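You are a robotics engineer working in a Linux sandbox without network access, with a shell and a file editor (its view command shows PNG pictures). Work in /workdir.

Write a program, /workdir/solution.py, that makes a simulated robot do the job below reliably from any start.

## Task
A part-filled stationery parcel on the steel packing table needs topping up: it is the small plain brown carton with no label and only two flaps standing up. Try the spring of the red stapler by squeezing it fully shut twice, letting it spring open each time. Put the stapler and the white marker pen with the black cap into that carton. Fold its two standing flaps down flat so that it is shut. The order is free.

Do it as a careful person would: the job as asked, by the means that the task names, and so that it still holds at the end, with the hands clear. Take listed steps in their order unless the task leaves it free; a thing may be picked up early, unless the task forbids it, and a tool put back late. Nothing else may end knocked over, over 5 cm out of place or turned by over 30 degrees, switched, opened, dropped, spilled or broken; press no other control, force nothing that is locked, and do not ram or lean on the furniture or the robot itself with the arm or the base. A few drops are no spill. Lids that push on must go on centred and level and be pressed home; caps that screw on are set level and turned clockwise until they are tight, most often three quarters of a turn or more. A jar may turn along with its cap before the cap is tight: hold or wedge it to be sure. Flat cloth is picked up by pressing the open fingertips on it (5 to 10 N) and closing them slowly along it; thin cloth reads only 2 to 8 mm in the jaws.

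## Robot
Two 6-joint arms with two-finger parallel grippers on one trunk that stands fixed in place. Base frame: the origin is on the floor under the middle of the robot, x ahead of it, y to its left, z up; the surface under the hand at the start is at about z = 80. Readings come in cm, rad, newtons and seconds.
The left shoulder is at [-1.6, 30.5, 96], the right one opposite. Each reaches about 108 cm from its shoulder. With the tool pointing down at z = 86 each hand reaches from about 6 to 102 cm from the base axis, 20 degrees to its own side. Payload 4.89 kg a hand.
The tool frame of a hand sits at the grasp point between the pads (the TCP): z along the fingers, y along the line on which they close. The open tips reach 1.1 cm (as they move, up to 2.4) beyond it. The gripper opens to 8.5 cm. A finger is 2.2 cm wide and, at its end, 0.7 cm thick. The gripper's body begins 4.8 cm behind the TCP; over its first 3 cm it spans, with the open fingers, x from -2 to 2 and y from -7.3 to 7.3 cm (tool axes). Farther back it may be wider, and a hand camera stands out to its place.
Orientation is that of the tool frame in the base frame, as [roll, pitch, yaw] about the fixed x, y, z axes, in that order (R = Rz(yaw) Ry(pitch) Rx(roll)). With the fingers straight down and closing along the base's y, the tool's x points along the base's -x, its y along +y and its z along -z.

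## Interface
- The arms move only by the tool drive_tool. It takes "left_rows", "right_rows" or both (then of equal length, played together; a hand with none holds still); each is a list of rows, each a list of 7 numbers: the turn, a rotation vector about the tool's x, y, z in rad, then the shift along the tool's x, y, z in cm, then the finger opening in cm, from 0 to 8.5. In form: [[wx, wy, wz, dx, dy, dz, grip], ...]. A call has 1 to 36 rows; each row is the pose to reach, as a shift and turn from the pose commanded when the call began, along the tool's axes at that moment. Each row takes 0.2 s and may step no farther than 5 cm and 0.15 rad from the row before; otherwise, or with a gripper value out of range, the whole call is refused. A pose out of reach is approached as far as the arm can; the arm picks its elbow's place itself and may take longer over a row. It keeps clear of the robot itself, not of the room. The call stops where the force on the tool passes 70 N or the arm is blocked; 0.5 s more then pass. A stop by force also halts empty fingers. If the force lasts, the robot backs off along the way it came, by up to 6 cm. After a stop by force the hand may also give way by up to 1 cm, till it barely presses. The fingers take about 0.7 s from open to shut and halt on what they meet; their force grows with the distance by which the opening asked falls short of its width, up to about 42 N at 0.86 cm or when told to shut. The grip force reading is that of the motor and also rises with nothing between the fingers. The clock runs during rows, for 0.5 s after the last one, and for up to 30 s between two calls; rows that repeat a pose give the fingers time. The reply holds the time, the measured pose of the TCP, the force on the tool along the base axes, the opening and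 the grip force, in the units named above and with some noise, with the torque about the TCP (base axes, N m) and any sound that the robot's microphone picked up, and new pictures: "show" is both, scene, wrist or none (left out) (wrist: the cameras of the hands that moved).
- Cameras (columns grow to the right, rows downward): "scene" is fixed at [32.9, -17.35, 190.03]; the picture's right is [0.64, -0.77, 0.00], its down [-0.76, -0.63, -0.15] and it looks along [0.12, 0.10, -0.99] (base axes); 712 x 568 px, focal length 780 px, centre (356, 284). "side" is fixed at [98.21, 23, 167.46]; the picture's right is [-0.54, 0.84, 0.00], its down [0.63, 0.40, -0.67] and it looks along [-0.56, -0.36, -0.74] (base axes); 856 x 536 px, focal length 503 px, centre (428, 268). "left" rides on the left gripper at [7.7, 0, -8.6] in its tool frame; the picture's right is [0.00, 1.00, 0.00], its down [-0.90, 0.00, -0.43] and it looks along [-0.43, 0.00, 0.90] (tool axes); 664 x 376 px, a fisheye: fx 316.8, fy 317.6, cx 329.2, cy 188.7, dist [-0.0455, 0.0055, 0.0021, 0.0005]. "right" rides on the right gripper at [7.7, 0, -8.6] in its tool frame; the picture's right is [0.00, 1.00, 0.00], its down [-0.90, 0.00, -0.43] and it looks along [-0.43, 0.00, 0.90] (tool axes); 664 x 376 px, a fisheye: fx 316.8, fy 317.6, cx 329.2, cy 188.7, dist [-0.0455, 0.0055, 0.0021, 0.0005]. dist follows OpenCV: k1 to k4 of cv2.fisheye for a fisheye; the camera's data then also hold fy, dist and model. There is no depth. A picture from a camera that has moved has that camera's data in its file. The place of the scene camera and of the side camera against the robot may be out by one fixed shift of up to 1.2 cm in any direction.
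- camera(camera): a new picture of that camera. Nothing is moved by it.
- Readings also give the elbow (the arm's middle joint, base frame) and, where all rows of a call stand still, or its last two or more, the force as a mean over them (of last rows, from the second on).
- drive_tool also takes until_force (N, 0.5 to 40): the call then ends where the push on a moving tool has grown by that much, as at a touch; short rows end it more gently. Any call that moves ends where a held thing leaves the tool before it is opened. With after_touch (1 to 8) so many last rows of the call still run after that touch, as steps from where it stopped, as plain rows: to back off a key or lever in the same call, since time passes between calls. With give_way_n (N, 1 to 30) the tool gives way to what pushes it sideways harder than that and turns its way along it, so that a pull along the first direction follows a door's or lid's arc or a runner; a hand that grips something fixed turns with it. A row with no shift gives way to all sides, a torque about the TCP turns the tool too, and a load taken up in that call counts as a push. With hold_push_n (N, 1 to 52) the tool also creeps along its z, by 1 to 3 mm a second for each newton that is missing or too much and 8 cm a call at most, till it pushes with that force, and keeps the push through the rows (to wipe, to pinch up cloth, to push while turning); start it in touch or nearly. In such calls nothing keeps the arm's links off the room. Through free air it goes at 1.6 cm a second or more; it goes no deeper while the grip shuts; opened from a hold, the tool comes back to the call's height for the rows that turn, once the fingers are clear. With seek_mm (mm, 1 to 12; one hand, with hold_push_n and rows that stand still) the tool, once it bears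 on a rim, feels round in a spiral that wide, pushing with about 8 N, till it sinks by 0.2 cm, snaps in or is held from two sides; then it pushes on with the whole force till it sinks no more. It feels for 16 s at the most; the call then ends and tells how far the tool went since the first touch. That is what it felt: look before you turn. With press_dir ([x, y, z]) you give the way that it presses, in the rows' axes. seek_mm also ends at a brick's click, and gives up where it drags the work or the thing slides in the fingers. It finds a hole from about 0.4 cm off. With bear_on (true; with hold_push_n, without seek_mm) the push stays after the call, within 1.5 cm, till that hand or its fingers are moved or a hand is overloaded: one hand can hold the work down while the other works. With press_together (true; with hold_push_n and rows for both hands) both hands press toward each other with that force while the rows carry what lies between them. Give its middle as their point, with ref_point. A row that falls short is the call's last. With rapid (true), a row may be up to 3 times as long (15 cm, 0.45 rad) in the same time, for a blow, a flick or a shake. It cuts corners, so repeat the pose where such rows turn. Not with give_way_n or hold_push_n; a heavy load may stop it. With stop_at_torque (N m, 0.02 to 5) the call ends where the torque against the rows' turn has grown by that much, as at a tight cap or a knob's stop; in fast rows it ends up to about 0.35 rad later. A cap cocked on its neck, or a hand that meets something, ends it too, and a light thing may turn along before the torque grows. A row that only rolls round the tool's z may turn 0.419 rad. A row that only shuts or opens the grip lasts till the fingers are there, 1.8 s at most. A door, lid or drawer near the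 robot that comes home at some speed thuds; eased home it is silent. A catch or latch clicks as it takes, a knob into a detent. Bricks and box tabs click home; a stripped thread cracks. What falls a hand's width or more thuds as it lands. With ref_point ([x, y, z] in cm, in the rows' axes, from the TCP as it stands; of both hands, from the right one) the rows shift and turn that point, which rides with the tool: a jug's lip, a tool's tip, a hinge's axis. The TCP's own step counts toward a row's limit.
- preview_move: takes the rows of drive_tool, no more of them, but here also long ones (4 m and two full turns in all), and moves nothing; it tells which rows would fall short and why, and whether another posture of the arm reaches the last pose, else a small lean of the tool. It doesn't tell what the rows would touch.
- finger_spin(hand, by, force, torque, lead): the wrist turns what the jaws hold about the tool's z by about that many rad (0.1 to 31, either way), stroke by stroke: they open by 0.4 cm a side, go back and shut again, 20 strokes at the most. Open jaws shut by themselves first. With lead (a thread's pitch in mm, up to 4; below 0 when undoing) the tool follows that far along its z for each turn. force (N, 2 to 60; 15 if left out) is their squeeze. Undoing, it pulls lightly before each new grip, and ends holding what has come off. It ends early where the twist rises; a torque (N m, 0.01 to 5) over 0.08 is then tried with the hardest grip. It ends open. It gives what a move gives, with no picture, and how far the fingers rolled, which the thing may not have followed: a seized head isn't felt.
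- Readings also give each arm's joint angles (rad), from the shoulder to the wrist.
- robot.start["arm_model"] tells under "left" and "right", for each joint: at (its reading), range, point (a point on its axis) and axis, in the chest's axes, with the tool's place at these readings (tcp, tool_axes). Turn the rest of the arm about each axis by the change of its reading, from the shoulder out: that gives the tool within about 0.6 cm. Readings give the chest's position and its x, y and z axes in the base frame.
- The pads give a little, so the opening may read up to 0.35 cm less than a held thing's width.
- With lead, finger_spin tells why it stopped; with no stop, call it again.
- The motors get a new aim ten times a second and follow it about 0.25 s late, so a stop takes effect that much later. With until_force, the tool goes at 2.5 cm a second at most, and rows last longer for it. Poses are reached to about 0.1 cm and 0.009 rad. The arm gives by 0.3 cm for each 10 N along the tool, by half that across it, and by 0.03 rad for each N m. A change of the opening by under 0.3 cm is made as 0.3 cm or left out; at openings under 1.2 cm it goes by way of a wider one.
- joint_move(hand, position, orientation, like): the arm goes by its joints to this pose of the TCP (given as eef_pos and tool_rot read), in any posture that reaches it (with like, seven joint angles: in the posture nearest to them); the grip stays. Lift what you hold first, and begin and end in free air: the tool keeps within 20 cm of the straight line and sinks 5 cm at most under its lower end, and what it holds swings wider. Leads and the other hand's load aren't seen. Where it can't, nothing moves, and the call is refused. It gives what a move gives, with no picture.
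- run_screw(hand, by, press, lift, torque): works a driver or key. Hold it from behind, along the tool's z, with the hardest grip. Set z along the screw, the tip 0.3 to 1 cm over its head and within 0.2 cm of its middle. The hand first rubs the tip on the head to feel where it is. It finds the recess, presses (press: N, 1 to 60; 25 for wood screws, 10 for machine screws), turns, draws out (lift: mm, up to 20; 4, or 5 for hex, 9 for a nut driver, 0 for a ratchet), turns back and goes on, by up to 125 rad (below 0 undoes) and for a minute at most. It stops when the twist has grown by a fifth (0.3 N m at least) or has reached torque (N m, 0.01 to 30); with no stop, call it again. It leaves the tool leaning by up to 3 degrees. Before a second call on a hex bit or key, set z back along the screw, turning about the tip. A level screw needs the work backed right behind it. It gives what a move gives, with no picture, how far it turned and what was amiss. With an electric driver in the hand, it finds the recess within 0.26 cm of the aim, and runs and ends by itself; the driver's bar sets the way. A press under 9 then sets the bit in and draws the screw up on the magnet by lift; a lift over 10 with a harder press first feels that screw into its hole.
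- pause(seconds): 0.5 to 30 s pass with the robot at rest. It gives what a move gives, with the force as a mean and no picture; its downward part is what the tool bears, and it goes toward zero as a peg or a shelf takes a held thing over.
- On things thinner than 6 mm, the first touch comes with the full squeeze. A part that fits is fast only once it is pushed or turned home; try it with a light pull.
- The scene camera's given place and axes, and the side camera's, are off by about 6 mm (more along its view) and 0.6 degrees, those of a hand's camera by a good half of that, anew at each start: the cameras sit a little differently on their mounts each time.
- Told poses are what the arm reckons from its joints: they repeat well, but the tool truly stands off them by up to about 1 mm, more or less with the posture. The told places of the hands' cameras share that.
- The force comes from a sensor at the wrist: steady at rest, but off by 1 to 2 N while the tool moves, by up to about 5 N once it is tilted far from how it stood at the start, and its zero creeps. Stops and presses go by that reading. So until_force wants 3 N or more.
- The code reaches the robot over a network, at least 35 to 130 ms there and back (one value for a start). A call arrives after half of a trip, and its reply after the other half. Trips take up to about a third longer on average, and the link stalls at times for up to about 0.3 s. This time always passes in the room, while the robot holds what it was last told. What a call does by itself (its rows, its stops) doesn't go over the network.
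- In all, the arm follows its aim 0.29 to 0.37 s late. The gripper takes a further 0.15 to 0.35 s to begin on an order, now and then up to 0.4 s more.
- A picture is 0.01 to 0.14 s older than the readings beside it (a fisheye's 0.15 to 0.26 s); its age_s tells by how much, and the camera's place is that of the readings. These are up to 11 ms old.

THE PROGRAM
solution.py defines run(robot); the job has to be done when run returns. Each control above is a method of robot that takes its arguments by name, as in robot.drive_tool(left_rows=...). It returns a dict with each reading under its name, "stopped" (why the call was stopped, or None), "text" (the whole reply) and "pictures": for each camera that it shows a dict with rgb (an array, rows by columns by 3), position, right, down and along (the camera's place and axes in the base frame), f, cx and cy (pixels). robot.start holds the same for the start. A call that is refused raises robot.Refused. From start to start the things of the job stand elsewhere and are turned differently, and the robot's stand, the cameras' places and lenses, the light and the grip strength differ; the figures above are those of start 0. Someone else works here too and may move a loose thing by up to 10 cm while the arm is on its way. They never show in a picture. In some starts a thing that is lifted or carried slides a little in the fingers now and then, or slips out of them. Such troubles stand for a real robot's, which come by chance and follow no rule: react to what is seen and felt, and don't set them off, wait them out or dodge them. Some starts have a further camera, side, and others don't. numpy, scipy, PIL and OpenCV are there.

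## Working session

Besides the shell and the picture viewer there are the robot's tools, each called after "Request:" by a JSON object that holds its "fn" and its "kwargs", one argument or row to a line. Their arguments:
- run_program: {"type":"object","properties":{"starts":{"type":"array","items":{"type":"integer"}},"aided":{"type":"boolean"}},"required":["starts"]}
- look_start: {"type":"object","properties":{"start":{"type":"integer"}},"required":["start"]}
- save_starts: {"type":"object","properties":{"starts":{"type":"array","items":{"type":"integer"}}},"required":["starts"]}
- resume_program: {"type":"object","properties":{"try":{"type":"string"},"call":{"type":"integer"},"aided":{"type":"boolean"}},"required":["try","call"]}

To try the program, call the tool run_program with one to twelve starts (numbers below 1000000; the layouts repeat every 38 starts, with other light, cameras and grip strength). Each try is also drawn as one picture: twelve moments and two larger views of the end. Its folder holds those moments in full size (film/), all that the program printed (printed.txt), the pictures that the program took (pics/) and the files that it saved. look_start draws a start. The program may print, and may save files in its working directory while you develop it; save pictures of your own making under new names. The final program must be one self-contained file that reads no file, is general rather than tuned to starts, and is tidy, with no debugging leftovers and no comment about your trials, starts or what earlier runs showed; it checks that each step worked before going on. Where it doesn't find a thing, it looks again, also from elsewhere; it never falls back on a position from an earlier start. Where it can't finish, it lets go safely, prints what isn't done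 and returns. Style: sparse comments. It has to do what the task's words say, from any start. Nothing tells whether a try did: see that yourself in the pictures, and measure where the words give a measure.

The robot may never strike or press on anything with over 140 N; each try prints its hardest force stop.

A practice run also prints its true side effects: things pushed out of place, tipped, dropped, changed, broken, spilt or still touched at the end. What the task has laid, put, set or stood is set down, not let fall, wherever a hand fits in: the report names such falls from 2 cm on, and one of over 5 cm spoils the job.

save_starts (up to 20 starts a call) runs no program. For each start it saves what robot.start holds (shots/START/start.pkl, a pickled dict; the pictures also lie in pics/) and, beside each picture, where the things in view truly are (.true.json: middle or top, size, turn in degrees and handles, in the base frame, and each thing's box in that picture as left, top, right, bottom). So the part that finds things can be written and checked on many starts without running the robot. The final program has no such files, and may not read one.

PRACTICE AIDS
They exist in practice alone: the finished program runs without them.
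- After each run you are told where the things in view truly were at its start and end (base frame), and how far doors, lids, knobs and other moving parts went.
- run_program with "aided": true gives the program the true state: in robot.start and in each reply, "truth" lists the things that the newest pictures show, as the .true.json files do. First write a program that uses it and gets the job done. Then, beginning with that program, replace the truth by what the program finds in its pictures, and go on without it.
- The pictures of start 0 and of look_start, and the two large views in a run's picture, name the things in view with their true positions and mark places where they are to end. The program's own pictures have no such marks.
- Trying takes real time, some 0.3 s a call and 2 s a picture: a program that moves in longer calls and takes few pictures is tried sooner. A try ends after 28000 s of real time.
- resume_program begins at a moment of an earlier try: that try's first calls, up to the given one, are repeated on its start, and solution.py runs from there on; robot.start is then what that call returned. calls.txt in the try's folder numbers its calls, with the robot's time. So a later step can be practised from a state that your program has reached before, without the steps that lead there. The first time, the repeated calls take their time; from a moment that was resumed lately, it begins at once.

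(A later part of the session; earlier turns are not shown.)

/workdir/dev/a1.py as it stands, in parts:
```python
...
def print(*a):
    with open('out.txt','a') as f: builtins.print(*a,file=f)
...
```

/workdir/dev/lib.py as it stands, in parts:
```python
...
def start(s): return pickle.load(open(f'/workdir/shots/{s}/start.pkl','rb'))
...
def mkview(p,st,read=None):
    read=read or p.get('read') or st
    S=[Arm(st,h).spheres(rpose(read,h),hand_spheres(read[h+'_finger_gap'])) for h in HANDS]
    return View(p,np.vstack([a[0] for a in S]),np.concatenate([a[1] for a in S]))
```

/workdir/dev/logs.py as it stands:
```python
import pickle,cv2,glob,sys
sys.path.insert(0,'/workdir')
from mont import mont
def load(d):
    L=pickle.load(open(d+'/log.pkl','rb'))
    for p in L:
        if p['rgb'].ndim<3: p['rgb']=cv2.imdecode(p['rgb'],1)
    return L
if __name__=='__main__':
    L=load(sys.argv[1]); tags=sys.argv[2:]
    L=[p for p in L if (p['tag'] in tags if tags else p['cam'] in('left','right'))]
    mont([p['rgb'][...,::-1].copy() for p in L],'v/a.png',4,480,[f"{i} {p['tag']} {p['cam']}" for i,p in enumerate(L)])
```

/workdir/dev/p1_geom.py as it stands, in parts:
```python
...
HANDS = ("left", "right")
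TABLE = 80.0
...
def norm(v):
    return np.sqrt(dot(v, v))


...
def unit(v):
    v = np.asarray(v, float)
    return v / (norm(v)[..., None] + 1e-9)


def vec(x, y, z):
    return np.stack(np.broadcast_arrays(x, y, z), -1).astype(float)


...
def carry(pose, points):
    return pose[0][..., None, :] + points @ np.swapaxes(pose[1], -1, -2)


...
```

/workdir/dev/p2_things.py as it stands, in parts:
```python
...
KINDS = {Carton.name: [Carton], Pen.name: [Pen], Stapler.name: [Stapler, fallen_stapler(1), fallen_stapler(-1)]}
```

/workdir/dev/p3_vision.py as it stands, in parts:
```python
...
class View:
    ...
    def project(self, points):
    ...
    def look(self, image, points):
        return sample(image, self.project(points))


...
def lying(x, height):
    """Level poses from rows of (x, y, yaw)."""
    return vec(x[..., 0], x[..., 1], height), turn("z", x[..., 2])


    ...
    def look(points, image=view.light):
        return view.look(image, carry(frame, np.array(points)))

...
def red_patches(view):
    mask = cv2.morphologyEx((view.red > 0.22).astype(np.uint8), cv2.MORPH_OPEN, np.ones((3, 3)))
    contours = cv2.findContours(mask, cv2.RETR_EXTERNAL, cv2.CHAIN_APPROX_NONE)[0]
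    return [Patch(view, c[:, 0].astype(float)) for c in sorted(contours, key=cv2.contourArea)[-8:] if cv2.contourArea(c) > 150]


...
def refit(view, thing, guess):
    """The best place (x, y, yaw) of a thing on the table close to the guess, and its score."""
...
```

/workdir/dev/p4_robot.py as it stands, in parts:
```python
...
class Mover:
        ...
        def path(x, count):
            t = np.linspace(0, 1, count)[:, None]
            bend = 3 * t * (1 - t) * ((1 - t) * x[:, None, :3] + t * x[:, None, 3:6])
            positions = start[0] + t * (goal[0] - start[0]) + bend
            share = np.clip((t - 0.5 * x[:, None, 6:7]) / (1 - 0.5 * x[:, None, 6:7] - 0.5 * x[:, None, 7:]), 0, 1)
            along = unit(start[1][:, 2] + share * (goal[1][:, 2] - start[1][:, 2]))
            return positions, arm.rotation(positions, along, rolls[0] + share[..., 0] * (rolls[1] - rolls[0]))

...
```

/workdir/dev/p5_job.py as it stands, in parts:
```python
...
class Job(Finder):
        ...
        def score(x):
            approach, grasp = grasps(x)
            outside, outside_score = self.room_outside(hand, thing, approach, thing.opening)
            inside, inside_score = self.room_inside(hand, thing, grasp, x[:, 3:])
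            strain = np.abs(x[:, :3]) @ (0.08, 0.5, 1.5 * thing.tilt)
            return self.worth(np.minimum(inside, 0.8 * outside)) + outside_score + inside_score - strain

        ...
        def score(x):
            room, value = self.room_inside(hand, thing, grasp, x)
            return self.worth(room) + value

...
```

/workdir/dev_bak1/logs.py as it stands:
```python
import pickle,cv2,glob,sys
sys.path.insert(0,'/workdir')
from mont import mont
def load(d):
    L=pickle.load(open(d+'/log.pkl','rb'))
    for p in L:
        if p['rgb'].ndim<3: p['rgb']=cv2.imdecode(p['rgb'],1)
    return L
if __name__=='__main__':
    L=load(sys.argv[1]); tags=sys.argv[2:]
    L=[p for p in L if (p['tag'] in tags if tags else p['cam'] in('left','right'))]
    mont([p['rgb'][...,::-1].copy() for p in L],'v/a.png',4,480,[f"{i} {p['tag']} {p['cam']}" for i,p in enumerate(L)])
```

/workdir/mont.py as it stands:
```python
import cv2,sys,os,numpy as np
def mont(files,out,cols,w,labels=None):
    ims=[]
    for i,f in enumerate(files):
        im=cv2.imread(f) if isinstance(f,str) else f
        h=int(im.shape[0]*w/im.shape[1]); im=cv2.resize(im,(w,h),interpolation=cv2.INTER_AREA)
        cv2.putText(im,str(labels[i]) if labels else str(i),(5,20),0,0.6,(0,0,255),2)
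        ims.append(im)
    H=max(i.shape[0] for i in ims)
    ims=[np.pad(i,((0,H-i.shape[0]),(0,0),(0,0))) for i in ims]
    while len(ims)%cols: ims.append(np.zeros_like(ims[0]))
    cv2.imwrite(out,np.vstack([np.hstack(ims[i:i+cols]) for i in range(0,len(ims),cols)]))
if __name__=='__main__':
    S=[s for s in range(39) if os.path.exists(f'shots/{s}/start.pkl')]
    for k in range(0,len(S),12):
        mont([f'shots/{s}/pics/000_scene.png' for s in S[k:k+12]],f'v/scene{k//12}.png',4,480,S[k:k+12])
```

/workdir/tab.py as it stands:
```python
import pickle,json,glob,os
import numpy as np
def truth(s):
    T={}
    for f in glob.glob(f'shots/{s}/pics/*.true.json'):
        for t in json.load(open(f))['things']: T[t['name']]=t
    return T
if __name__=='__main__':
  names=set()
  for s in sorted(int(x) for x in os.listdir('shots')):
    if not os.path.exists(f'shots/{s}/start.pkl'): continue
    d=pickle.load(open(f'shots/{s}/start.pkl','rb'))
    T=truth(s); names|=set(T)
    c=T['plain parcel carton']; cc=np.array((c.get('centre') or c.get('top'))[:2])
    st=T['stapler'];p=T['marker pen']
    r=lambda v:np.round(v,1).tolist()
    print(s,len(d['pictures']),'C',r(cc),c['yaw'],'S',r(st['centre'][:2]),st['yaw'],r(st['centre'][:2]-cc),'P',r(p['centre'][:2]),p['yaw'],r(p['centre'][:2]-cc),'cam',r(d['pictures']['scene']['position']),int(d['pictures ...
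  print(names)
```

Request:
{"fn": "run_program", "kwargs": {
  "starts": [1,4,23,37],
  "aided": true
}}

```text
start 1: the program ran to its end; ended at 464 s after 176 calls; force stops 0; side effects: marker was dropped, not set down; marker pen was let fall 26 cm into its place; picture: runs/012_start1/film.png
truly, at the start (base frame, cm): stapler arm middle [53.5, 20.4, 84.1], turned to -0.0 degrees (shut 0.0, open 9.0); stapler middle [53.5, 20.6, 81.6], turned -86.0 degrees; plain parcel carton top [50.7, -21.1, 80.6], turned -86.0 degrees; marker pen middle [67.8, -3.2, 80.9], turned 79.0 degrees; plain parcel carton front flap middle [41.2, -21.8, 104.8], turned to 1.7 degrees (shut 90.0, open -10.0); plain parcel carton back flap middle [60.0, -20.4, 104.8], turned to 3.4 degrees (shut 90.0, open -10.0); plain parcel carton right flap middle [51.4, -29.6, 95.6], turned to 168.0 degrees (shut 90.0, open -10.0); plain parcel carton left flap middle [50.0, -12.6, 95.6], turned to 168.0 degrees (shut 90.0, open -10.0); long parcel carton left flap middle [48.2, -59.6, 104.9], turned to 1.4 degrees (shut 90.0, open -10.0); plain parcel carton middle [50.7, -21.1, 90.1], turned -86.0 degrees; brown tape roll middle [50.7, -21.1, 83.1], turned -90.0 degrees; long parcel carton back flap middle [59.7, -67.4, 104.8], turned to -7.0 degrees (shut 90.0, open -10.0)
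truly, at the end (base frame, cm): stapler arm middle [51.3, -20.8, 89.7], turned to -0.0 degrees (shut 0.0, open 9.0); stapler middle [51.4, -20.8, 87.2], turned 147.0 degrees; marker pen middle [49.8, -5.3, 80.9], turned 45.0 degrees; plain parcel carton front flap middle [46.0, -21.5, 99.9], turned to 90.0 degrees (shut 90.0, open -10.0); plain parcel carton back flap middle [55.4, -20.7, 99.9], turned to 90.0 degrees (shut 90.0, open -10.0); long parcel carton front flap middle [37.8, -69.2, 104.7], turned to -10.0 degrees (shut 90.0, open -10.0); long parcel carton left flap middle [48.2, -59.6, 104.9], turned to 1.4 degrees (shut 90.0, open -10.0); long parcel carton right flap middle [49.6, -77.1, 104.9], turned to 0.0 degrees (shut 90.0, open -10.0); long parcel carton back flap middle [59.7, -67.4, 104.8], turned to -7.0 degrees (shut 90.0, open -10.0); long parcel carton middle [48.9, -68.3, 90.1], turned -85.0 degrees
truly, parts that move: stapler arm turns from 0 (shut) to 9 (open) degrees: -0 at the start, -0 to 9 on the way, -0 at the end; plain parcel carton front flap turns from 90 (shut) to -10 (open) degrees: 1.7 at the start, 1.7 to 90.1 on the way, 90 at the end; plain parcel carton back flap turns from 90 (shut) to -10 (open) degrees: 3.4 at the start, 3.4 to 90.1 on the way, 90 at the end; plain parcel carton right flap turns from 90 (shut) to -10 (open) degrees: 168 at the start, 168 to 168.1 on the way, 168.1 at the end; plain parcel carton left flap turns from 90 (shut) to -10 (open) degrees: 168 at the start, 168 to 168.1 on the way, 168.1 at the end; long parcel carton left flap turns from 90 (shut) to -10 (open) degrees: 1.4 at the start, 1.4 to 1.4 on the way, 1.4 at the end; long parcel carton back flap turns from 90 (shut) to -10 (open)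 degrees: -7 at the start, -7 to -7 on the way, -7 at the end; long parcel carton front flap turns from 90 (shut) to -10 (open) degrees: -10 at the start, -10 to -10 on the way, -10 at the end
The marker left the hand at the carton and is nowhere on the table; it is taken to lie hidden inside.
Done.

start 4: the program ran to its end; ended at 483 s after 173 calls; force stops 0; side effects: marker was dropped, not set down; marker pen was let fall 21 cm into its place; picture: runs/012_start4/film.png
truly, at the start (base frame, cm): stapler arm middle [45.6, 2.4, 84.1], turned to -0.0 degrees (shut 0.0, open 9.0); stapler middle [45.7, 2.3, 81.6], turned 113.0 degrees; plain parcel carton top [50.7, -36.9, 80.6], turned -86.0 degrees; marker pen middle [58.7, -18.2, 80.9], turned -25.0 degrees; plain parcel carton front flap middle [41.2, -37.6, 104.8], turned to 1.7 degrees (shut 90.0, open -10.0); plain parcel carton back flap middle [60.0, -36.2, 104.8], turned to 3.4 degrees (shut 90.0, open -10.0); plain parcel carton right flap middle [51.3, -45.4, 95.6], turned to 168.0 degrees (shut 90.0, open -10.0); long parcel carton left flap middle [48.2, -75.4, 104.9], turned to 1.4 degrees (shut 90.0, open -10.0); plain parcel carton left flap middle [50.0, -28.4, 95.6], turned to 168.0 degrees (shut 90.0, open -10.0); plain parcel carton middle [50.7, -36.9, 90.1], turned -86.0 degrees; brown tape roll middle [50.7, -36.9, 83.1], turned -90.0 degrees; long parcel carton front flap middle [37.8, -85.0, 104.7], turned to -10.0 degrees (shut 90.0, open -10.0); long parcel carton back flap middle [59.7, -83.2, 104.8], turned to -7.0 degrees (shut 90.0, open -10.0); custard puff case front flap middle [80.2, -68.7, 109.4], turned to 99.0 degrees (shut 90.0, open -10.0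)
truly, at the end (base frame, cm): stapler arm middle [49.3, -36.3, 89.0], turned to -0.0 degrees (shut 0.0, open 9.0); stapler middle [47.6, -37.9, 87.9], turned -44.0 degrees; marker pen middle [49.0, -35.6, 86.5], turned 149.0 degrees; plain parcel carton front flap middle [45.9, -37.3, 99.9], turned to 90.1 degrees (shut 90.0, open -10.0); plain parcel carton back flap middle [55.3, -36.5, 99.9], turned to 90.0 degrees (shut 90.0, open -10.0); long parcel carton left flap middle [48.2, -75.4, 104.9], turned to 1.4 degrees (shut 90.0, open -10.0); long parcel carton front flap middle [37.8, -85.0, 104.7], turned to -10.0 degrees (shut 90.0, open -10.0); plain parcel carton right flap middle [51.3, -45.5, 95.5], turned to 168.6 degrees (shut 90.0, open -10.0); long parcel carton back flap middle [59.7, -83.2, 104.8], turned to -7.0 degrees (shut 90.0, open -10.0); long parcel carton right flap middle [49.6, -92.9, 104.9], turned to 0.0 degrees (shut 90.0, open -10.0)
truly, parts that move: stapler arm turns from 0 (shut) to 9 (open) degrees: -0 at the start, -0 to 9 on the way, -0 at the end; plain parcel carton front flap turns from 90 (shut) to -10 (open) degrees: 1.7 at the start, 1.7 to 90.1 on the way, 90.1 at the end; plain parcel carton back flap turns from 90 (shut) to -10 (open) degrees: 3.4 at the start, 3.4 to 90.2 on the way, 90 at the end; plain parcel carton right flap turns from 90 (shut) to -10 (open) degrees: 168 at the start, 168 to 168.6 on the way, 168.6 at the end; long parcel carton left flap turns from 90 (shut) to -10 (open) degrees: 1.4 at the start, 1.4 to 1.4 on the way, 1.4 at the end; plain parcel carton left flap turns from 90 (shut) to -10 (open) degrees: 168 at the start, 168 to 168.1 on the way, 168.1 at the end; long parcel carton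 front flap turns from 90 (shut) to -10 (open) degrees: -10 at the start, -10 to -10 on the way, -10 at the end; long parcel carton back flap turns from 90 (shut) to -10 (open) degrees: -7 at the start, -7 to -7 on the way, -7 at the end
Done.

start 23: the program ran to its end; ended at 334 s after 122 calls; force stops 0; side effects: marker was dropped, not set down; marker pen was let fall 24 cm into its place; picture: runs/012_start23/film.png
truly, at the start (base frame, cm): stapler arm middle [44.7, 10.2, 84.1], turned to -0.0 degrees (shut 0.0, open 9.0); stapler middle [44.8, 10.1, 81.6], turned 141.0 degrees; plain parcel carton top [63.5, -17.9, 80.6], turned -86.0 degrees; marker pen middle [65.1, 8.0, 80.9], turned -39.0 degrees; plain parcel carton front flap middle [54.0, -18.6, 104.8], turned to 1.7 degrees (shut 90.0, open -10.0); plain parcel carton back flap middle [72.8, -17.2, 104.8], turned to 3.4 degrees (shut 90.0, open -10.0); plain parcel carton right flap middle [64.2, -26.5, 95.6], turned to 168.0 degrees (shut 90.0, open -10.0); plain parcel carton left flap middle [62.8, -9.4, 95.6], turned to 168.0 degrees (shut 90.0, open -10.0); long parcel carton left flap middle [61.0, -56.4, 104.9], turned to 1.4 degrees (shut 90.0, open -10.0)
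truly, at the end (base frame, cm): stapler arm middle [63.6, -19.8, 87.4], turned to -0.0 degrees (shut 0.0, open 9.0); stapler middle [62.3, -17.7, 87.5], turned 28.0 degrees; marker pen middle [59.0, -14.1, 85.9], turned 49.0 degrees; plain parcel carton front flap middle [58.8, -18.3, 99.9], turned to 90.0 degrees (shut 90.0, open -10.0); plain parcel carton back flap middle [68.2, -17.5, 99.9], turned to 90.0 degrees (shut 90.0, open -10.0); long parcel carton front flap middle [50.6, -66.0, 104.7], turned to -10.0 degrees (shut 90.0, open -10.0); long parcel carton left flap middle [61.0, -56.4, 104.9], turned to 1.4 degrees (shut 90.0, open -10.0); long parcel carton right flap middle [62.4, -73.9, 104.9], turned to 0.0 degrees (shut 90.0, open -10.0); long parcel carton back flap middle [72.5, -64.2, 104.8], turned to -7.0 degrees (shut 90.0, open -10.0)
truly, parts that move: stapler arm turns from 0 (shut) to 9 (open) degrees: -0 at the start, -0 to 9 on the way, -0 at the end; plain parcel carton front flap turns from 90 (shut) to -10 (open) degrees: 1.7 at the start, 1.7 to 90.1 on the way, 90 at the end; plain parcel carton back flap turns from 90 (shut) to -10 (open) degrees: 3.4 at the start, 3.4 to 90.1 on the way, 90 at the end; plain parcel carton right flap turns from 90 (shut) to -10 (open) degrees: 168 at the start, 168 to 168.1 on the way, 168.1 at the end; plain parcel carton left flap turns from 90 (shut) to -10 (open) degrees: 168 at the start, 168 to 168.1 on the way, 168.1 at the end; long parcel carton left flap turns from 90 (shut) to -10 (open) degrees: 1.4 at the start, 1.4 to 1.4 on the way, 1.4 at the end; long parcel carton front flap turns from 90 (shut) to -10 (open) degrees: -10 at the start, -10 to -10 on the way, -10 at the end; long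 parcel carton right flap turns from 90 (shut) to -10 (open) degrees: 0 at the start, 0 to 0 on the way, 0 at the end
Done.

start 37: the program ran to its end; ended at 743 s after 288 calls; force stops 0; side effects: stapler was dropped, not set down; marker was dropped, not set down; stapler was let fall 12 cm into its place; marker pen was let fall 24 cm into its place; picture: runs/012_start37/film.png
truly, at the start (base frame, cm): stapler arm middle [56.4, 51.0, 84.1], turned to -0.0 degrees (shut 0.0, open 9.0); stapler middle [56.5, 50.9, 81.6], turned 147.0 degrees; plain parcel carton top [50.7, 4.2, 80.6], turned -86.0 degrees; marker pen middle [68.1, 36.7, 80.9], turned -114.0 degrees; plain parcel carton front flap middle [41.2, 3.5, 104.8], turned to 1.7 degrees (shut 90.0, open -10.0); plain parcel carton back flap middle [60.0, 4.9, 104.8], turned to 3.4 degrees (shut 90.0, open -10.0); plain parcel carton right flap middle [51.4, -4.3, 95.6], turned to 168.0 degrees (shut 90.0, open -10.0); plain parcel carton left flap middle [50.0, 12.7, 95.6], turned to 168.0 degrees (shut 90.0, open -10.0); long parcel carton left flap middle [48.2, -34.3, 104.9], turned to 1.4 degrees (shut 90.0, open -10.0); plain parcel carton middle [50.7, 4.2, 90.1], turned -86.0 degrees; brown tape roll middle [50.7, 4.2, 83.1], turned -90.0 degrees; long parcel carton front flap middle [37.8, -43.9, 104.7], turned to -10.0 degrees (shut 90.0, open -10.0); half packed parcel carton left flap middle [81.1, 67.3, 104.9], turned to -6.2 degrees (shut 90.0, open -10.0)
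truly, at the end (base frame, cm): stapler arm middle [55.5, 48.4, 81.8], turned to -0.0 degrees (shut 0.0, open 9.0); stapler middle [56.8, 50.6, 81.9], turned 153.0 degrees; plain parcel carton top [50.7, 4.2, 80.6], turned -86.0 degrees; plain parcel carton front flap middle [41.2, 3.5, 104.8], turned to 1.7 degrees (shut 90.0, open -10.0); plain parcel carton back flap middle [60.0, 4.9, 104.8], turned to 3.4 degrees (shut 90.0, open -10.0); long parcel carton front flap middle [37.8, -43.9, 104.7], turned to -10.0 degrees (shut 90.0, open -10.0); long parcel carton right flap middle [49.6, -51.8, 104.9], turned to 0.0 degrees (shut 90.0, open -10.0); long parcel carton left flap middle [48.2, -34.3, 104.9], turned to 1.4 degrees (shut 90.0, open -10.0); long parcel carton back flap middle [59.7, -42.1, 104.8], turned to -7.0 degrees (shut 90.0, open -10.0)
truly, parts that move: stapler arm turns from 0 (shut) to 9 (open) degrees: -0 at the start, -0 to 9 on the way, -0 at the end; plain parcel carton front flap turns from 90 (shut) to -10 (open) degrees: 1.7 at the start, 1.7 to 1.7 on the way, 1.7 at the end; plain parcel carton back flap turns from 90 (shut) to -10 (open) degrees: 3.4 at the start, 3.4 to 3.4 on the way, 3.4 at the end; plain parcel carton right flap turns from 90 (shut) to -10 (open) degrees: 168 at the start, 168 to 168 on the way, 168 at the end; plain parcel carton left flap turns from 90 (shut) to -10 (open) degrees: 168 at the start, 168 to 168 on the way, 168 at the end; long parcel carton left flap turns from 90 (shut) to -10 (open) degrees: 1.4 at the start, 1.4 to 1.4 on the way, 1.4 at the end; long parcel carton front flap turns from 90 (shut) to -10 (open) degrees: -10 at the start, -10 to -10 on the way, -10 at the end; half packed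 parcel carton left flap turns from 90 (shut) to -10 (open) degrees: -6.2 at the start, -6.2 to -6.2 on the way, -6.2 at the end
The marker left the hand at the carton and is nowhere on the table; it is taken to lie hidden inside.
Trouble: the stapler could not be put in
Not done: pack the stapler, fold the flaps shut
```

```bash
cd /workdir && echo == 1; sed -n '/> pack marker/,/try_spring/p' runs/012_start1/out.txt | cut -c1-130 | grep -v "merge\|< \|still_there.*True" | tail -62
```

```text
== 1
> pack marker t=56
 plan_grasp marker = (left ([-1.39  0.46  2.1 ]) ([-1.39  0.    2.15]) [ 2.62 -0.38  0.02  0.89])
 > close_in left marker ([-1.39  0.46  2.1 ]) 4.40 t=56
  pic 8 left [66.99, -4.19, 93.93]
  refit marker [67.65 -2.98  1.36] = ([67.79 -3.38  1.36] 0.70)
  pic 9 left [67.11, -4.62, 87.5]
  refit marker [67.79 -3.38  1.36] = ([67.63 -3.58  1.39] 0.67)
 > pick_up left marker ([-1.39  0.46  2.1 ]) ([-1.39  0.    2.15]) t=68
 > stow left [ 2.62 -0.38  0.02  0.89] t=76
  plan_berth left [ 2.62 -0.38  0.02  0.89] = (([ 48.36 -19.33  86.5 ]) 1.29)
  ! t=81 left [49.91, -13.13, 108.72] [0.3, 0.7, -0.5] 2.24 ['heard: thud']
  DROP at [49.91, -13.13, 108.72] 13 22
  travel left ([ 47.57 -20.55 105.6 ]) = False
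  > lost left t=84
   > trace marker ([ 50.6  -11.81 106.65]) t=84
    > find_inside marker t=84
     # truth marker pen [67.8, -3.2, 80.9] 79.0 -> [49.8, -5.3, 80.9] 45.0 144
     pic 10 right [50.36, -20.03, 123.79]
     pic 11 right [50.77, -22.07, 123.99]
     packed marker = (([ 46.29 -21.07  86.5 ]) 0.23)
     packed marker = (([ 49.53 -16.16  86.5 ]) 0.38)
    > find marker t=104
     pic 12 scene 
     pic 13 side 
     > confirm marker [48.15 -6.87  0.8 ] t=111
      pic 14 right [50.34, -11.36, 116.02]
      pic 15 right [46.05, -2.36, 116.02]
      refit marker [49.77 -5.3   0.8 ] = ([49.95 -5.29  0.82] 0.39)
      refit marker [49.77 -5.3   0.8 ] = ([49.78 -5.31  0.8 ] 0.63)
      refit marker [49.77 -5.3   3.94] = ([47.99 -4.81  4.13] 0.10)
      refit marker [49.77 -5.3   3.94] = ([50.73 -5.97  4.11] 0.32)
     > confirm marker [51.38 29.   -0.95] t=127
      pic 16 left [51.43, 34.03, 115.97]
      pic 17 left [51.38, 24.0, 116.01]
     > confirm marker [ 92.13 -33.38   2.12] t=147
      pic 18 right [81.47, -29.41, 115.97]
      pic 19 right [80.82, -39.45, 115.94]
     pic 20 left [45.09, 25.0, 124.89]
     > confirm marker [50.1  -5.57  0.84] t=177
      pic 21 right [47.84, -1.05, 115.99]
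      pic 22 right [52.27, -10.09, 115.97]
      refit marker [49.56 -4.31  0.57] = ([49.76 -5.37  0.77] 0.63)
      refit marker [49.56 -4.31  0.57] = ([49.56 -4.3   0.57] 0.48)
      refit marker [49.56 -4.31  3.71] = ([47.56 -4.79  3.81] 0.22)
      refit marker [49.56 -4.31  3.71] = ([51.56 -5.79  3.66] 0.08)
     pic 23 right [45.05, -25.0, 125.01]
     pic 24 left [35.82, -5.0, 125.33]
     > confirm marker [49.87 -5.33  0.8 ] t=209
      pic 25 right [47.92, -0.87, 116.1]
      pic 26 right [52.07, -9.78, 116.01]
      refit marker [49.62 -4.47  0.61] = ([49.71 -5.32  0.81] 0.64)
      refit marker [49.62 -4.47  0.61] = ([49.61 -4.47  0.61] 0.49)
      refit marker [49.62 -4.47  3.75] = ([47.62 -5.02  3.84] 0.21)
      refit marker [49.62 -4.47  3.75] = ([51.62 -6.17  3.55] 0.10)
     pic 27 left [39.99, 51.93, 125.05]
     pic 28 right [39.97, -51.98, 124.95]
    > find_inside marker t=242
     pic 29 right [50.4, -20.1, 124.18]
     pic 30 right [50.78, -22.04, 123.96]
     packed marker = (([ 46.46 -19.66  86.5 ]) 0.21)
     packed marker = (([ 47.45 -18.5   86.5 ]) 0.42)
> try_spring  t=254
```

```bash
cd /workdir && echo == 37; sed -n '/> pack marker/,$p' runs/012_start37/out.txt | cut -c1-150 | grep "DROP\|truth\|plan_\|False\|!\|packed" | head -50; for s in 4 23; do echo == $s; sed -n '/> pack marker/,/shut_carton/p' runs/012_start$s/out.txt | cut -c1-150 | grep "DROP\|truth\|plan_berth\|packed\|put_back\|left the" ; done
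```

```text
== 37
 plan_grasp marker = (left ([1.05 0.06 1.85]) ([1.05 0.   1.85]) [-2.42  0.87 -0.99 -0.67])
  ! t=74 left [67.73, 35.42, 88.66] [-0.8, 1.2, -0.1] 0.0 ['stopped in row 5 (left hand): the held thing left the tool; the commanded pose is now the 
  straight left [67.8  35.45 93.75] = False
 < pick_up False
 plan_grasp marker = (left ([1.63 0.06 1.88]) ([1.63 0.   1.89]) [-2.45  0.84 -0.79 -0.65])
  # truth marker pen [68.1, 36.7, 80.9] -114.0 -> [67.3, 37.0, 80.8] -113.0 54
  ! t=98 left [66.69, 35.22, 90.64] [-0.5, 0.5, -0.4] 0.0 ['stopped in row 7 (left hand): the held thing left the tool; the commanded pose is now the 
  straight left [66.73 35.2  93.78] = False
 < pick_up False
 plan_grasp marker = (left ([ 1.66 -0.05  1.87]) ([1.66 0.   1.87]) [-2.45  0.81 -0.84 -0.67])
  plan_berth left [-2.45  0.81 -0.84 -0.67] = (([48.08  5.65 86.5 ]) 1.21)
  ! t=126 left [54.37, 21.36, 113.3] [-1.4, 1.1, 1.1] 2.27 ['heard: thud']
  DROP at [54.37, 21.36, 113.3] 9 23
  travel left ([ 47.23   4.13 105.31]) = False
     # truth marker pen [67.2, 36.8, 80.8] -110.0 -> [55.5, 24.2, 80.9] -129.0 18
     packed marker = (([51.09 -0.07 86.5 ]) 0.34)
     packed marker = (([46.61  2.76 86.5 ]) 0.08)
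    < find_inside False
 plan_grasp marker = (left ([-1.78 -0.13  1.95]) ([-1.78  0.    1.96]) [ 0.69 -0.8   0.55  0.61])
  plan_berth left [ 0.69 -0.8   0.55  0.61] = (([48.14  5.63 86.5 ]) 1.23)
  ! t=186 left [51.44, 23.69, 101.95] [-0.6, 0.3, -0.3] 2.16 ['heard: thud']
  DROP at [51.44, 23.69, 101.95] 7 18
  travel left ([ 47.19   4.05 105.4 ]) = False
     # truth marker pen [55.5, 24.2, 80.9] -129.0 -> [51.2, 24.4, 80.8] -179.0 36
 plan_grasp marker = (left ([ 1.62 -0.14  2.03]) ([1.62 0.   2.04]) [ 2.55  0.14 -0.09 -0.5 ])
  plan_berth left [ 2.55  0.14 -0.09 -0.5 ] = (([51.84  6.37 86.5 ]) 1.15)
  DROP at [50.21, 6.95, 105.54] 13 17
  travel left ([ 50.26   6.88 105.5 ]) = False
     # truth marker pen [51.2, 24.4, 80.8] -179.0 -> [52.2, 12.6, 81.6] -175.0 144
     packed marker = (([51.89 10.92 86.5 ]) 0.53)
     packed marker = (([51.08 -0.11 86.5 ]) 0.31)
    < find_inside False
     < confirm False
     < confirm False
    < find False
     packed marker = (([51.11 -0.11 86.5 ]) 0.32)
     packed marker = (([51.71 10.91 86.5 ]) 0.54)
    < find_inside False
 plan_press  = (left ([4.2 0.  7.8]))
 ! t=375 left [60.03, 48.62, 86.88] [2.5, -2.2, 8.0] 0.0 ['heard: thud']
 ! t=390 left [60.05, 48.65, 86.86] [2.4, -1.6, 9.1] 0.0 ['heard: thud']
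 plan_grasp stapler = (left ([0.07 0.   4.81]) ([0.07 0.   4.81]) [ 2.48 -0.42 -0.26  0.29])
  plan_berth left [ 2.48 -0.42 -0.26  0.29] = (([51.45  4.35 85.6 ]) 1.76)
  DROP at [56.28, 50.9, 95.77] 11 18
  travel left ([ 51.4    4.38 107.41]) = False
     # truth stapler [56.4, 51.0, 81.6] 148.0 -> [56.8, 50.6, 81.9] 153.0 91
 plan_grasp stapler = (left ([-0.8   0.    3.15]) ([-0.8   0.    3.15]) [-0.65 -0.03  0.08 -0.08])
  still_there left stapler = False
 < close_in False
 plan_grasp stapler = (left ([-1.06  0.    3.15]) ([-1.06  0.    3.15]) [-0.64 -0.1   0.04 -0.54])
== 4
  plan_berth left [-2.47 -0.05  0.07  0.73] = (([ 52.53 -38.58  86.5 ]) 1.12)
  DROP at [55.75, -15.43, 107.86] 19 24
     # truth marker pen [58.7, -18.2, 80.9] -25.0 -> [57.2, -16.8, 80.9] 86.0 18
     packed marker = (([ 51.41 -31.96  86.5 ]) 0.21)
     packed marker = (([ 47.27 -34.11  86.5 ]) 0.41)
  plan_berth left [ 2.61 -0.37  0.13  1.  ] = (([ 50.1  -39.23  86.5 ]) 1.34)
  DROP at [52.39, -39.55, 105.23] 17 22
     # truth marker pen [57.2, -16.8, 80.9] 86.0 -> [48.7, -36.2, 86.4] 149.0 145
     packed marker = (([ 48.41 -35.55  86.5 ]) 0.63)
     packed marker = (([ 48.81 -36.14  86.5 ]) 0.62)
  # truth stapler [45.7, 2.3, 81.6] 113.0 -> [45.3, -3.7, 81.6] 118.0 0
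  ! t=325 right [45.06, -3.59, 95.1] [0.5, -0.2, 0.0] 0.0 ['stopped in row 9 (right hand): the held thing left the tool; the commanded pose is now the
  # truth stapler [45.3, -3.7, 81.6] 118.0 -> [46.5, -7.0, 81.6] 114.0 0
  plan_berth right [ 2.47  0.95 -0.7   0.94] = (([ 51.12 -34.92  85.6 ]) -0.03)
  DROP at [46.2, -6.7, 95.72] 11 16
     # truth stapler [46.5, -7.0, 81.6] 114.0 -> [55.6, 0.0, 81.9] 147.0 91
  plan_berth right [ 2.31  1.49  1.   -0.87] = (([ 48.32 -37.44  85.6 ]) -0.07)
  # truth stapler [55.6, 0.0, 81.9] 147.0 -> [47.8, -37.8, 104.2] -46.0 91
   # truth stapler [47.8, -37.8, 104.2] -46.0 -> [47.6, -37.9, 87.9] -44.0 66
   # truth marker pen [48.7, -36.2, 86.4] 149.0 -> [49.0, -35.6, 86.5] 149.0 169
   packed stapler = (([ 49.57 -36.25  85.6 ]) 0.62)
== 23
  plan_berth left [-2.44 -0.65  0.18  0.72] = (([ 65.75 -19.55  86.5 ]) 1.19)
  DROP at [62.84, -17.79, 107.53] 15 22
     # truth marker pen [65.1, 8.0, 80.9] -39.0 -> [58.9, -14.3, 86.0] 52.0 88
     packed marker = (([ 58.68 -14.81  86.5 ]) 0.56)
     packed marker = (([ 58.31 -14.55  86.5 ]) 0.53)
  plan_berth right [-2.56 -0.13  0.31 -0.78] = (([ 63.88 -18.5   85.6 ]) 1.71)
  DROP at [44.56, 10.08, 95.76] 11 23
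     # truth stapler [44.8, 10.1, 81.6] 141.0 -> [44.6, 8.8, 81.9] 137.0 91
  plan_berth right [-2.67  0.8   0.2  -0.37] = (([ 62.9  -18.81  85.6 ]) 0.86)
  # truth stapler [44.6, 8.8, 81.9] 137.0 -> [62.6, -18.0, 104.2] 33.0 92
   # truth stapler [62.6, -18.0, 104.2] 33.0 -> [62.3, -17.7, 87.5] 28.0 91
   packed stapler = (([ 63.67 -21.    85.6 ]) 0.47)
```

```bash
cd /workdir && sed -n '/DROP at \[56.28/,$p' runs/012_start37/out.txt | cut -c1-120 | grep "pic\|refit\|still\|merge" | sed -n '14,40p'; python3 - <<'EOF'
import sys; sys.path.insert(0,'dev')
from logs import *
L=load('runs/012_start1'); M=load('runs/012_start37')
n=[i for i,p in enumerate(M) if p['truth'].get('stapler',{}).get('tilt',0)>45 and p['cam']=='left' and p['read']['left_eef_pos'][2]<100]
print(n)
mont([L[i]['rgb'][...,::-1].copy() for i in (14,15,21,22)]+[M[i]['rgb'][...,::-1].copy() for i in n[:2]],'v/a.png',2,600,['14','15','21','22']+[str(i) for i in n[:2]])
EOF
```

```text
  pic 51 left [55.45, 50.27, 94.17]
  refit stapler [56.28 49.87 -0.48] = ([56.14 49.94 -0.49] 0.59)
  still_there left stapler = True
  pic 52 left [55.48, 50.37, 87.65]
  refit stapler [56.14 49.94 -0.49] = ([55.93 50.   -0.49] 0.53)
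  refit stapler [55.95 49.99 -0.49] = ([55.93 50.   -0.49] 0.53)
  still_there left stapler = False
  pic 53 scene 
  pic 54 side 
   pic 55 left [54.05, 53.17, 115.98]
   pic 56 left [57.9, 43.99, 116.02]
   refit stapler [55.66 47.9  -0.75] = ([55.14 47.15 -0.61] 0.39)
   refit stapler [55.66 47.9  -0.75] = ([55.67 47.92 -0.75] 0.60)
   refit stapler [55.66 47.9   2.39] = ([54.72 47.68  2.49] 0.49)
   refit stapler [55.66 47.9   2.39] = ([55.32 48.43  2.38] 0.44)
   refit stapler [56.32 49.77  2.43] = ([56.41 50.05  2.37] 0.41)
   refit stapler [56.32 49.77  2.43] = ([56.33 49.76  2.43] 0.70)
   refit stapler [56.32 49.77  5.57] = ([54.41 47.77  5.46] 0.28)
   refit stapler [56.32 49.77  5.57] = ([54.52 47.77  5.46] 0.37)
   refit stapler [56.24 49.85 -0.46] = ([56.26 49.94 -0.51] 0.53)
   refit stapler [56.24 49.85 -0.46] = ([56.24 49.85 -0.46] 0.75)
   refit stapler [56.24 49.85  2.68] = ([54.51 47.85  2.55] 0.29)
   refit stapler [56.24 49.85  2.68] = ([55.41 47.85  2.87] 0.34)
   merge left () ([56.26 49.94 -0.51] [56.24 49.85 -0.46]) = [56.25 49.9  -0.49]
  pic 57 left [55.37, 50.34, 94.1]
  refit stapler [56.25 49.9  -0.49] = ([56.14 49.89 -0.49] 0.59)
  still_there left stapler = True
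[51, 52, 57, 58, 63, 64, 69, 70, 75, 76, 81, 82, 87, 88, 93, 94, 99, 100]
```

View /workdir/v/a.png

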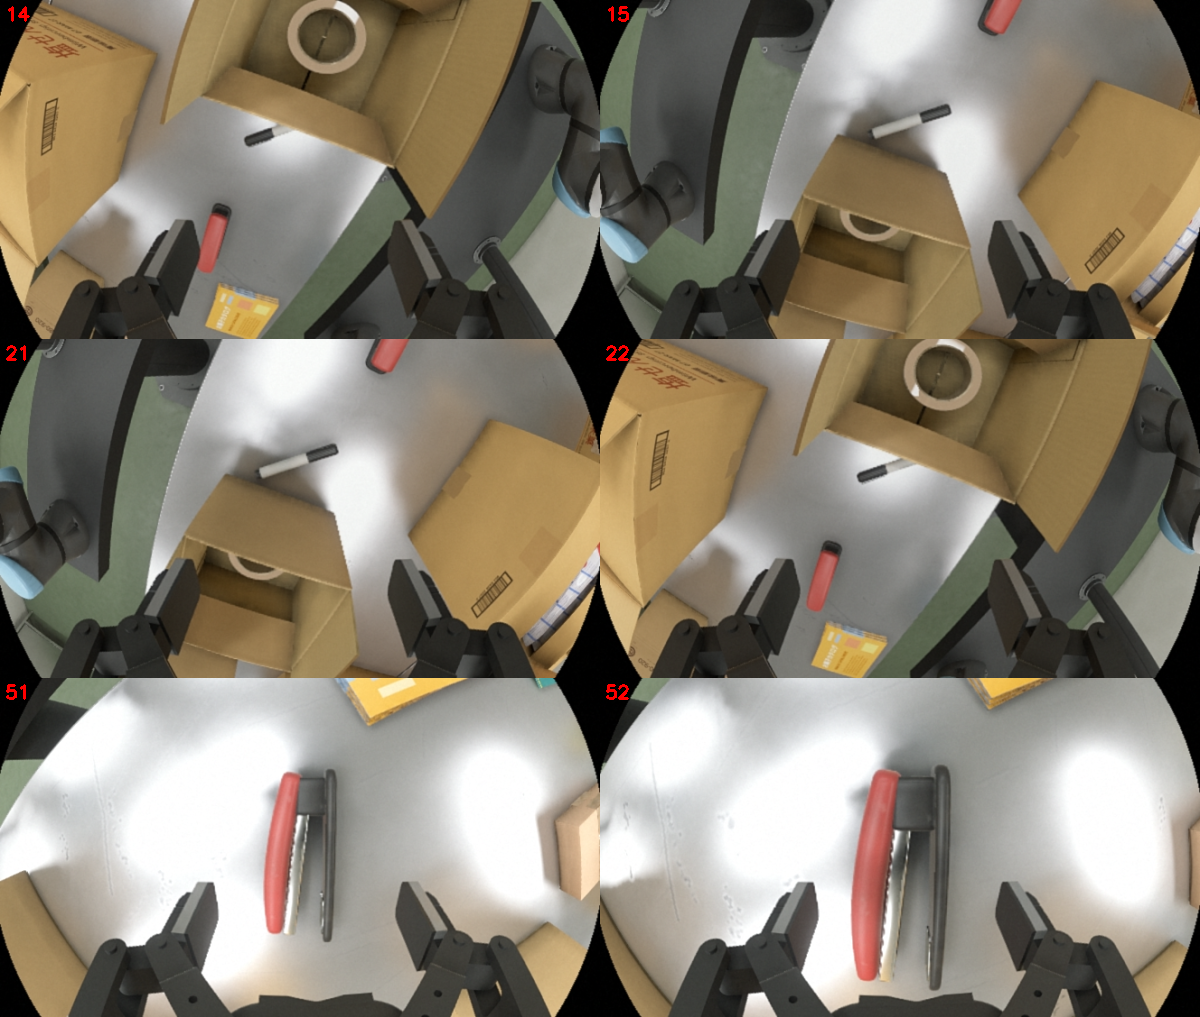

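```bash
cd /workdir && cat > dev/v13.py <<'EOF'
import sys,glob; sys.path.insert(0,'/workdir/dev')
from lib import *
S=[]
for r in ('runs/011_start1','runs/012_start37','runs/012_start4','runs/012_start23'):
    s=int(r.split('start')[1]); st=start(s); A=load(r); n=0
    for p in A:
        T=p['truth']
        if p['cam'] not in HANDS or 'stapler' not in T or T['stapler']['centre'][2]>83 or T['stapler']['tilt']<80: continue
        v=mkview(p,st); c=np.array(T['stapler']['centre']); px=v.project(c)
        if norm(px-v.centre)>150 or norm(c-v.position)>50: continue
        a=T['stapler arm']; x=unit((np.array(a['handles'][0])-a['pivot'])*[1,1,0]); yaw=np.radians(T['stapler']['yaw']); 
        if np.cos(yaw)*x[0]+np.sin(yaw)*x[1]<0: yaw+=np.pi
        y=np.array([-np.sin(yaw),np.cos(yaw),0]); side=np.sign((np.array(a['centre'])-c)@y); k=KINDS['stapler'][1 if side>0 else 2]
        g=np.r_[(c+0.95*side*y)[:2],yaw]; row,val=refit(v,k,g); n+=1
        if n>7: break
        P=max(red_patches(v),key=lambda q:q.score(k,lying(row,TABLE)))
        b=k.base; k.base=None; o=P.score(k,lying(row,TABLE)); k.base=b
        prof=[np.nanmean(v.look(v.light,carry(lying(row,TABLE),vec(np.linspace(-6,6.5,8),(z-2.55)*side,3.6)))) for z in (-1.5,-1,-.5,0,.25,.5,.75,1)]
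        print(r[5:],p['tag'],'d=%.0f'%norm(c-v.position),'val %.2f outline %.2f'%(val,o),row-g,np.array(prof))
        S.append((P,k,row,g,v))
im=[]
EOF
python3 dev/v13.py
```

```text
011_start1 39 d=45 val 0.83 outline 0.89 [-0.25  0.03 -0.02] [5.2  5.23 5.24 4.87 4.55 4.52 4.46 4.53]
011_start1 40 d=45 val 0.83 outline 0.89 [-0.05  0.22 -0.  ] [5.17 5.18 5.18 4.79 4.47 4.54 4.75 5.02]
011_start1 41 d=44 val 0.83 outline 0.89 [0.06 0.7  0.  ] [5.26 5.22 5.08 4.42 4.46 4.66 4.93 5.08]
011_start1 42 d=45 val 0.80 outline 0.87 [ 0.   -0.6   0.01] [4.8  4.77 4.75 4.52 4.31 4.25 4.21 4.24]
011_start1 44 d=45 val 0.82 outline 0.88 [0.04 0.73 0.  ] [5.17 5.13 5.01 4.4  4.43 4.62 4.87 5.01]
011_start1 45 d=45 val 0.79 outline 0.87 [ 0.05 -0.56  0.01] [4.8  4.78 4.76 4.56 4.33 4.27 4.17 4.11]
011_start1 47 d=45 val 0.80 outline 0.86 [ 0.1   0.73 -0.  ] [5.15 5.11 5.04 4.49 4.4  4.56 4.81 4.96]
012_start37 49 d=45 val 0.76 outline 0.84 [-0.21 -0.65  0.01] [5.24 5.22 5.18 5.1  4.84 4.77 4.74 4.69]
012_start37 50 d=44 val 0.54 outline 0.61 [ 0.03  0.87 -0.03] [5.46 5.4  5.3  5.16 4.98 4.91 5.06 5.19]
012_start37 51 d=23 val 0.61 outline 0.68 [-0.52  0.79 -0.02] [5.13 5.1  5.04 4.95 4.62 4.59 4.74 4.69]
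012_start37 52 d=17 val 0.55 outline 0.61 [-0.67  0.83 -0.02] [5.11 5.09 5.04 4.96 4.58 4.49 4.65 4.71]
012_start37 55 d=44 val 0.53 outline 0.60 [ 0.02  0.94 -0.04] [5.48 5.42 5.32 5.18 5.02 4.94 5.05 5.21]
012_start37 56 d=45 val 0.75 outline 0.83 [-0.25 -0.66  0.01] [5.28 5.26 5.23 5.13 4.88 4.82 4.79 4.7 ]
012_start37 57 d=23 val 0.61 outline 0.68 [-0.53  0.78 -0.02] [5.2  5.17 5.11 5.02 4.68 4.68 4.79 4.79]
012_start4 37 d=44 val 0.72 outline 0.78 [-0.5   0.32  0.  ] [5.46 5.45 5.43 4.83 4.77 4.85 5.06 5.25]
012_start4 38 d=45 val 0.79 outline 0.85 [ 0.39 -0.01  0.01] [5.47 5.49 5.5  5.34 4.96 4.81 4.72 4.79]
012_start4 39 d=23 val 0.83 outline 0.89 [0.25 0.08 0.  ] [5.38 5.39 5.4  5.3  4.54 4.73 4.46 4.8 ]
012_start4 40 d=16 val 0.81 outline 0.87 [0.2  0.05 0.01] [5.25 5.28 5.3  5.25 4.47 4.71 4.37 4.66]
012_start23 18 d=45 val 0.78 outline 0.85 [-0.29 -0.42  0.  ] [5.56 5.56 5.56 5.44 5.16 4.95 4.77 4.73]
012_start23 19 d=44 val 0.81 outline 0.88 [ 0.19  0.78 -0.02] [5.43 5.36 5.01 4.91 4.98 4.95 5.03 5.1 ]
012_start23 20 d=23 val 0.78 outline 0.85 [-0.32 -0.4  -0.02] [5.3  5.31 5.3  5.29 4.74 4.79 4.57 4.76]
012_start23 21 d=17 val 0.69 outline 0.74 [-0.39 -0.42 -0.02] [5.35 5.31 5.31 5.33 4.82 4.76 4.56 4.76]
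```

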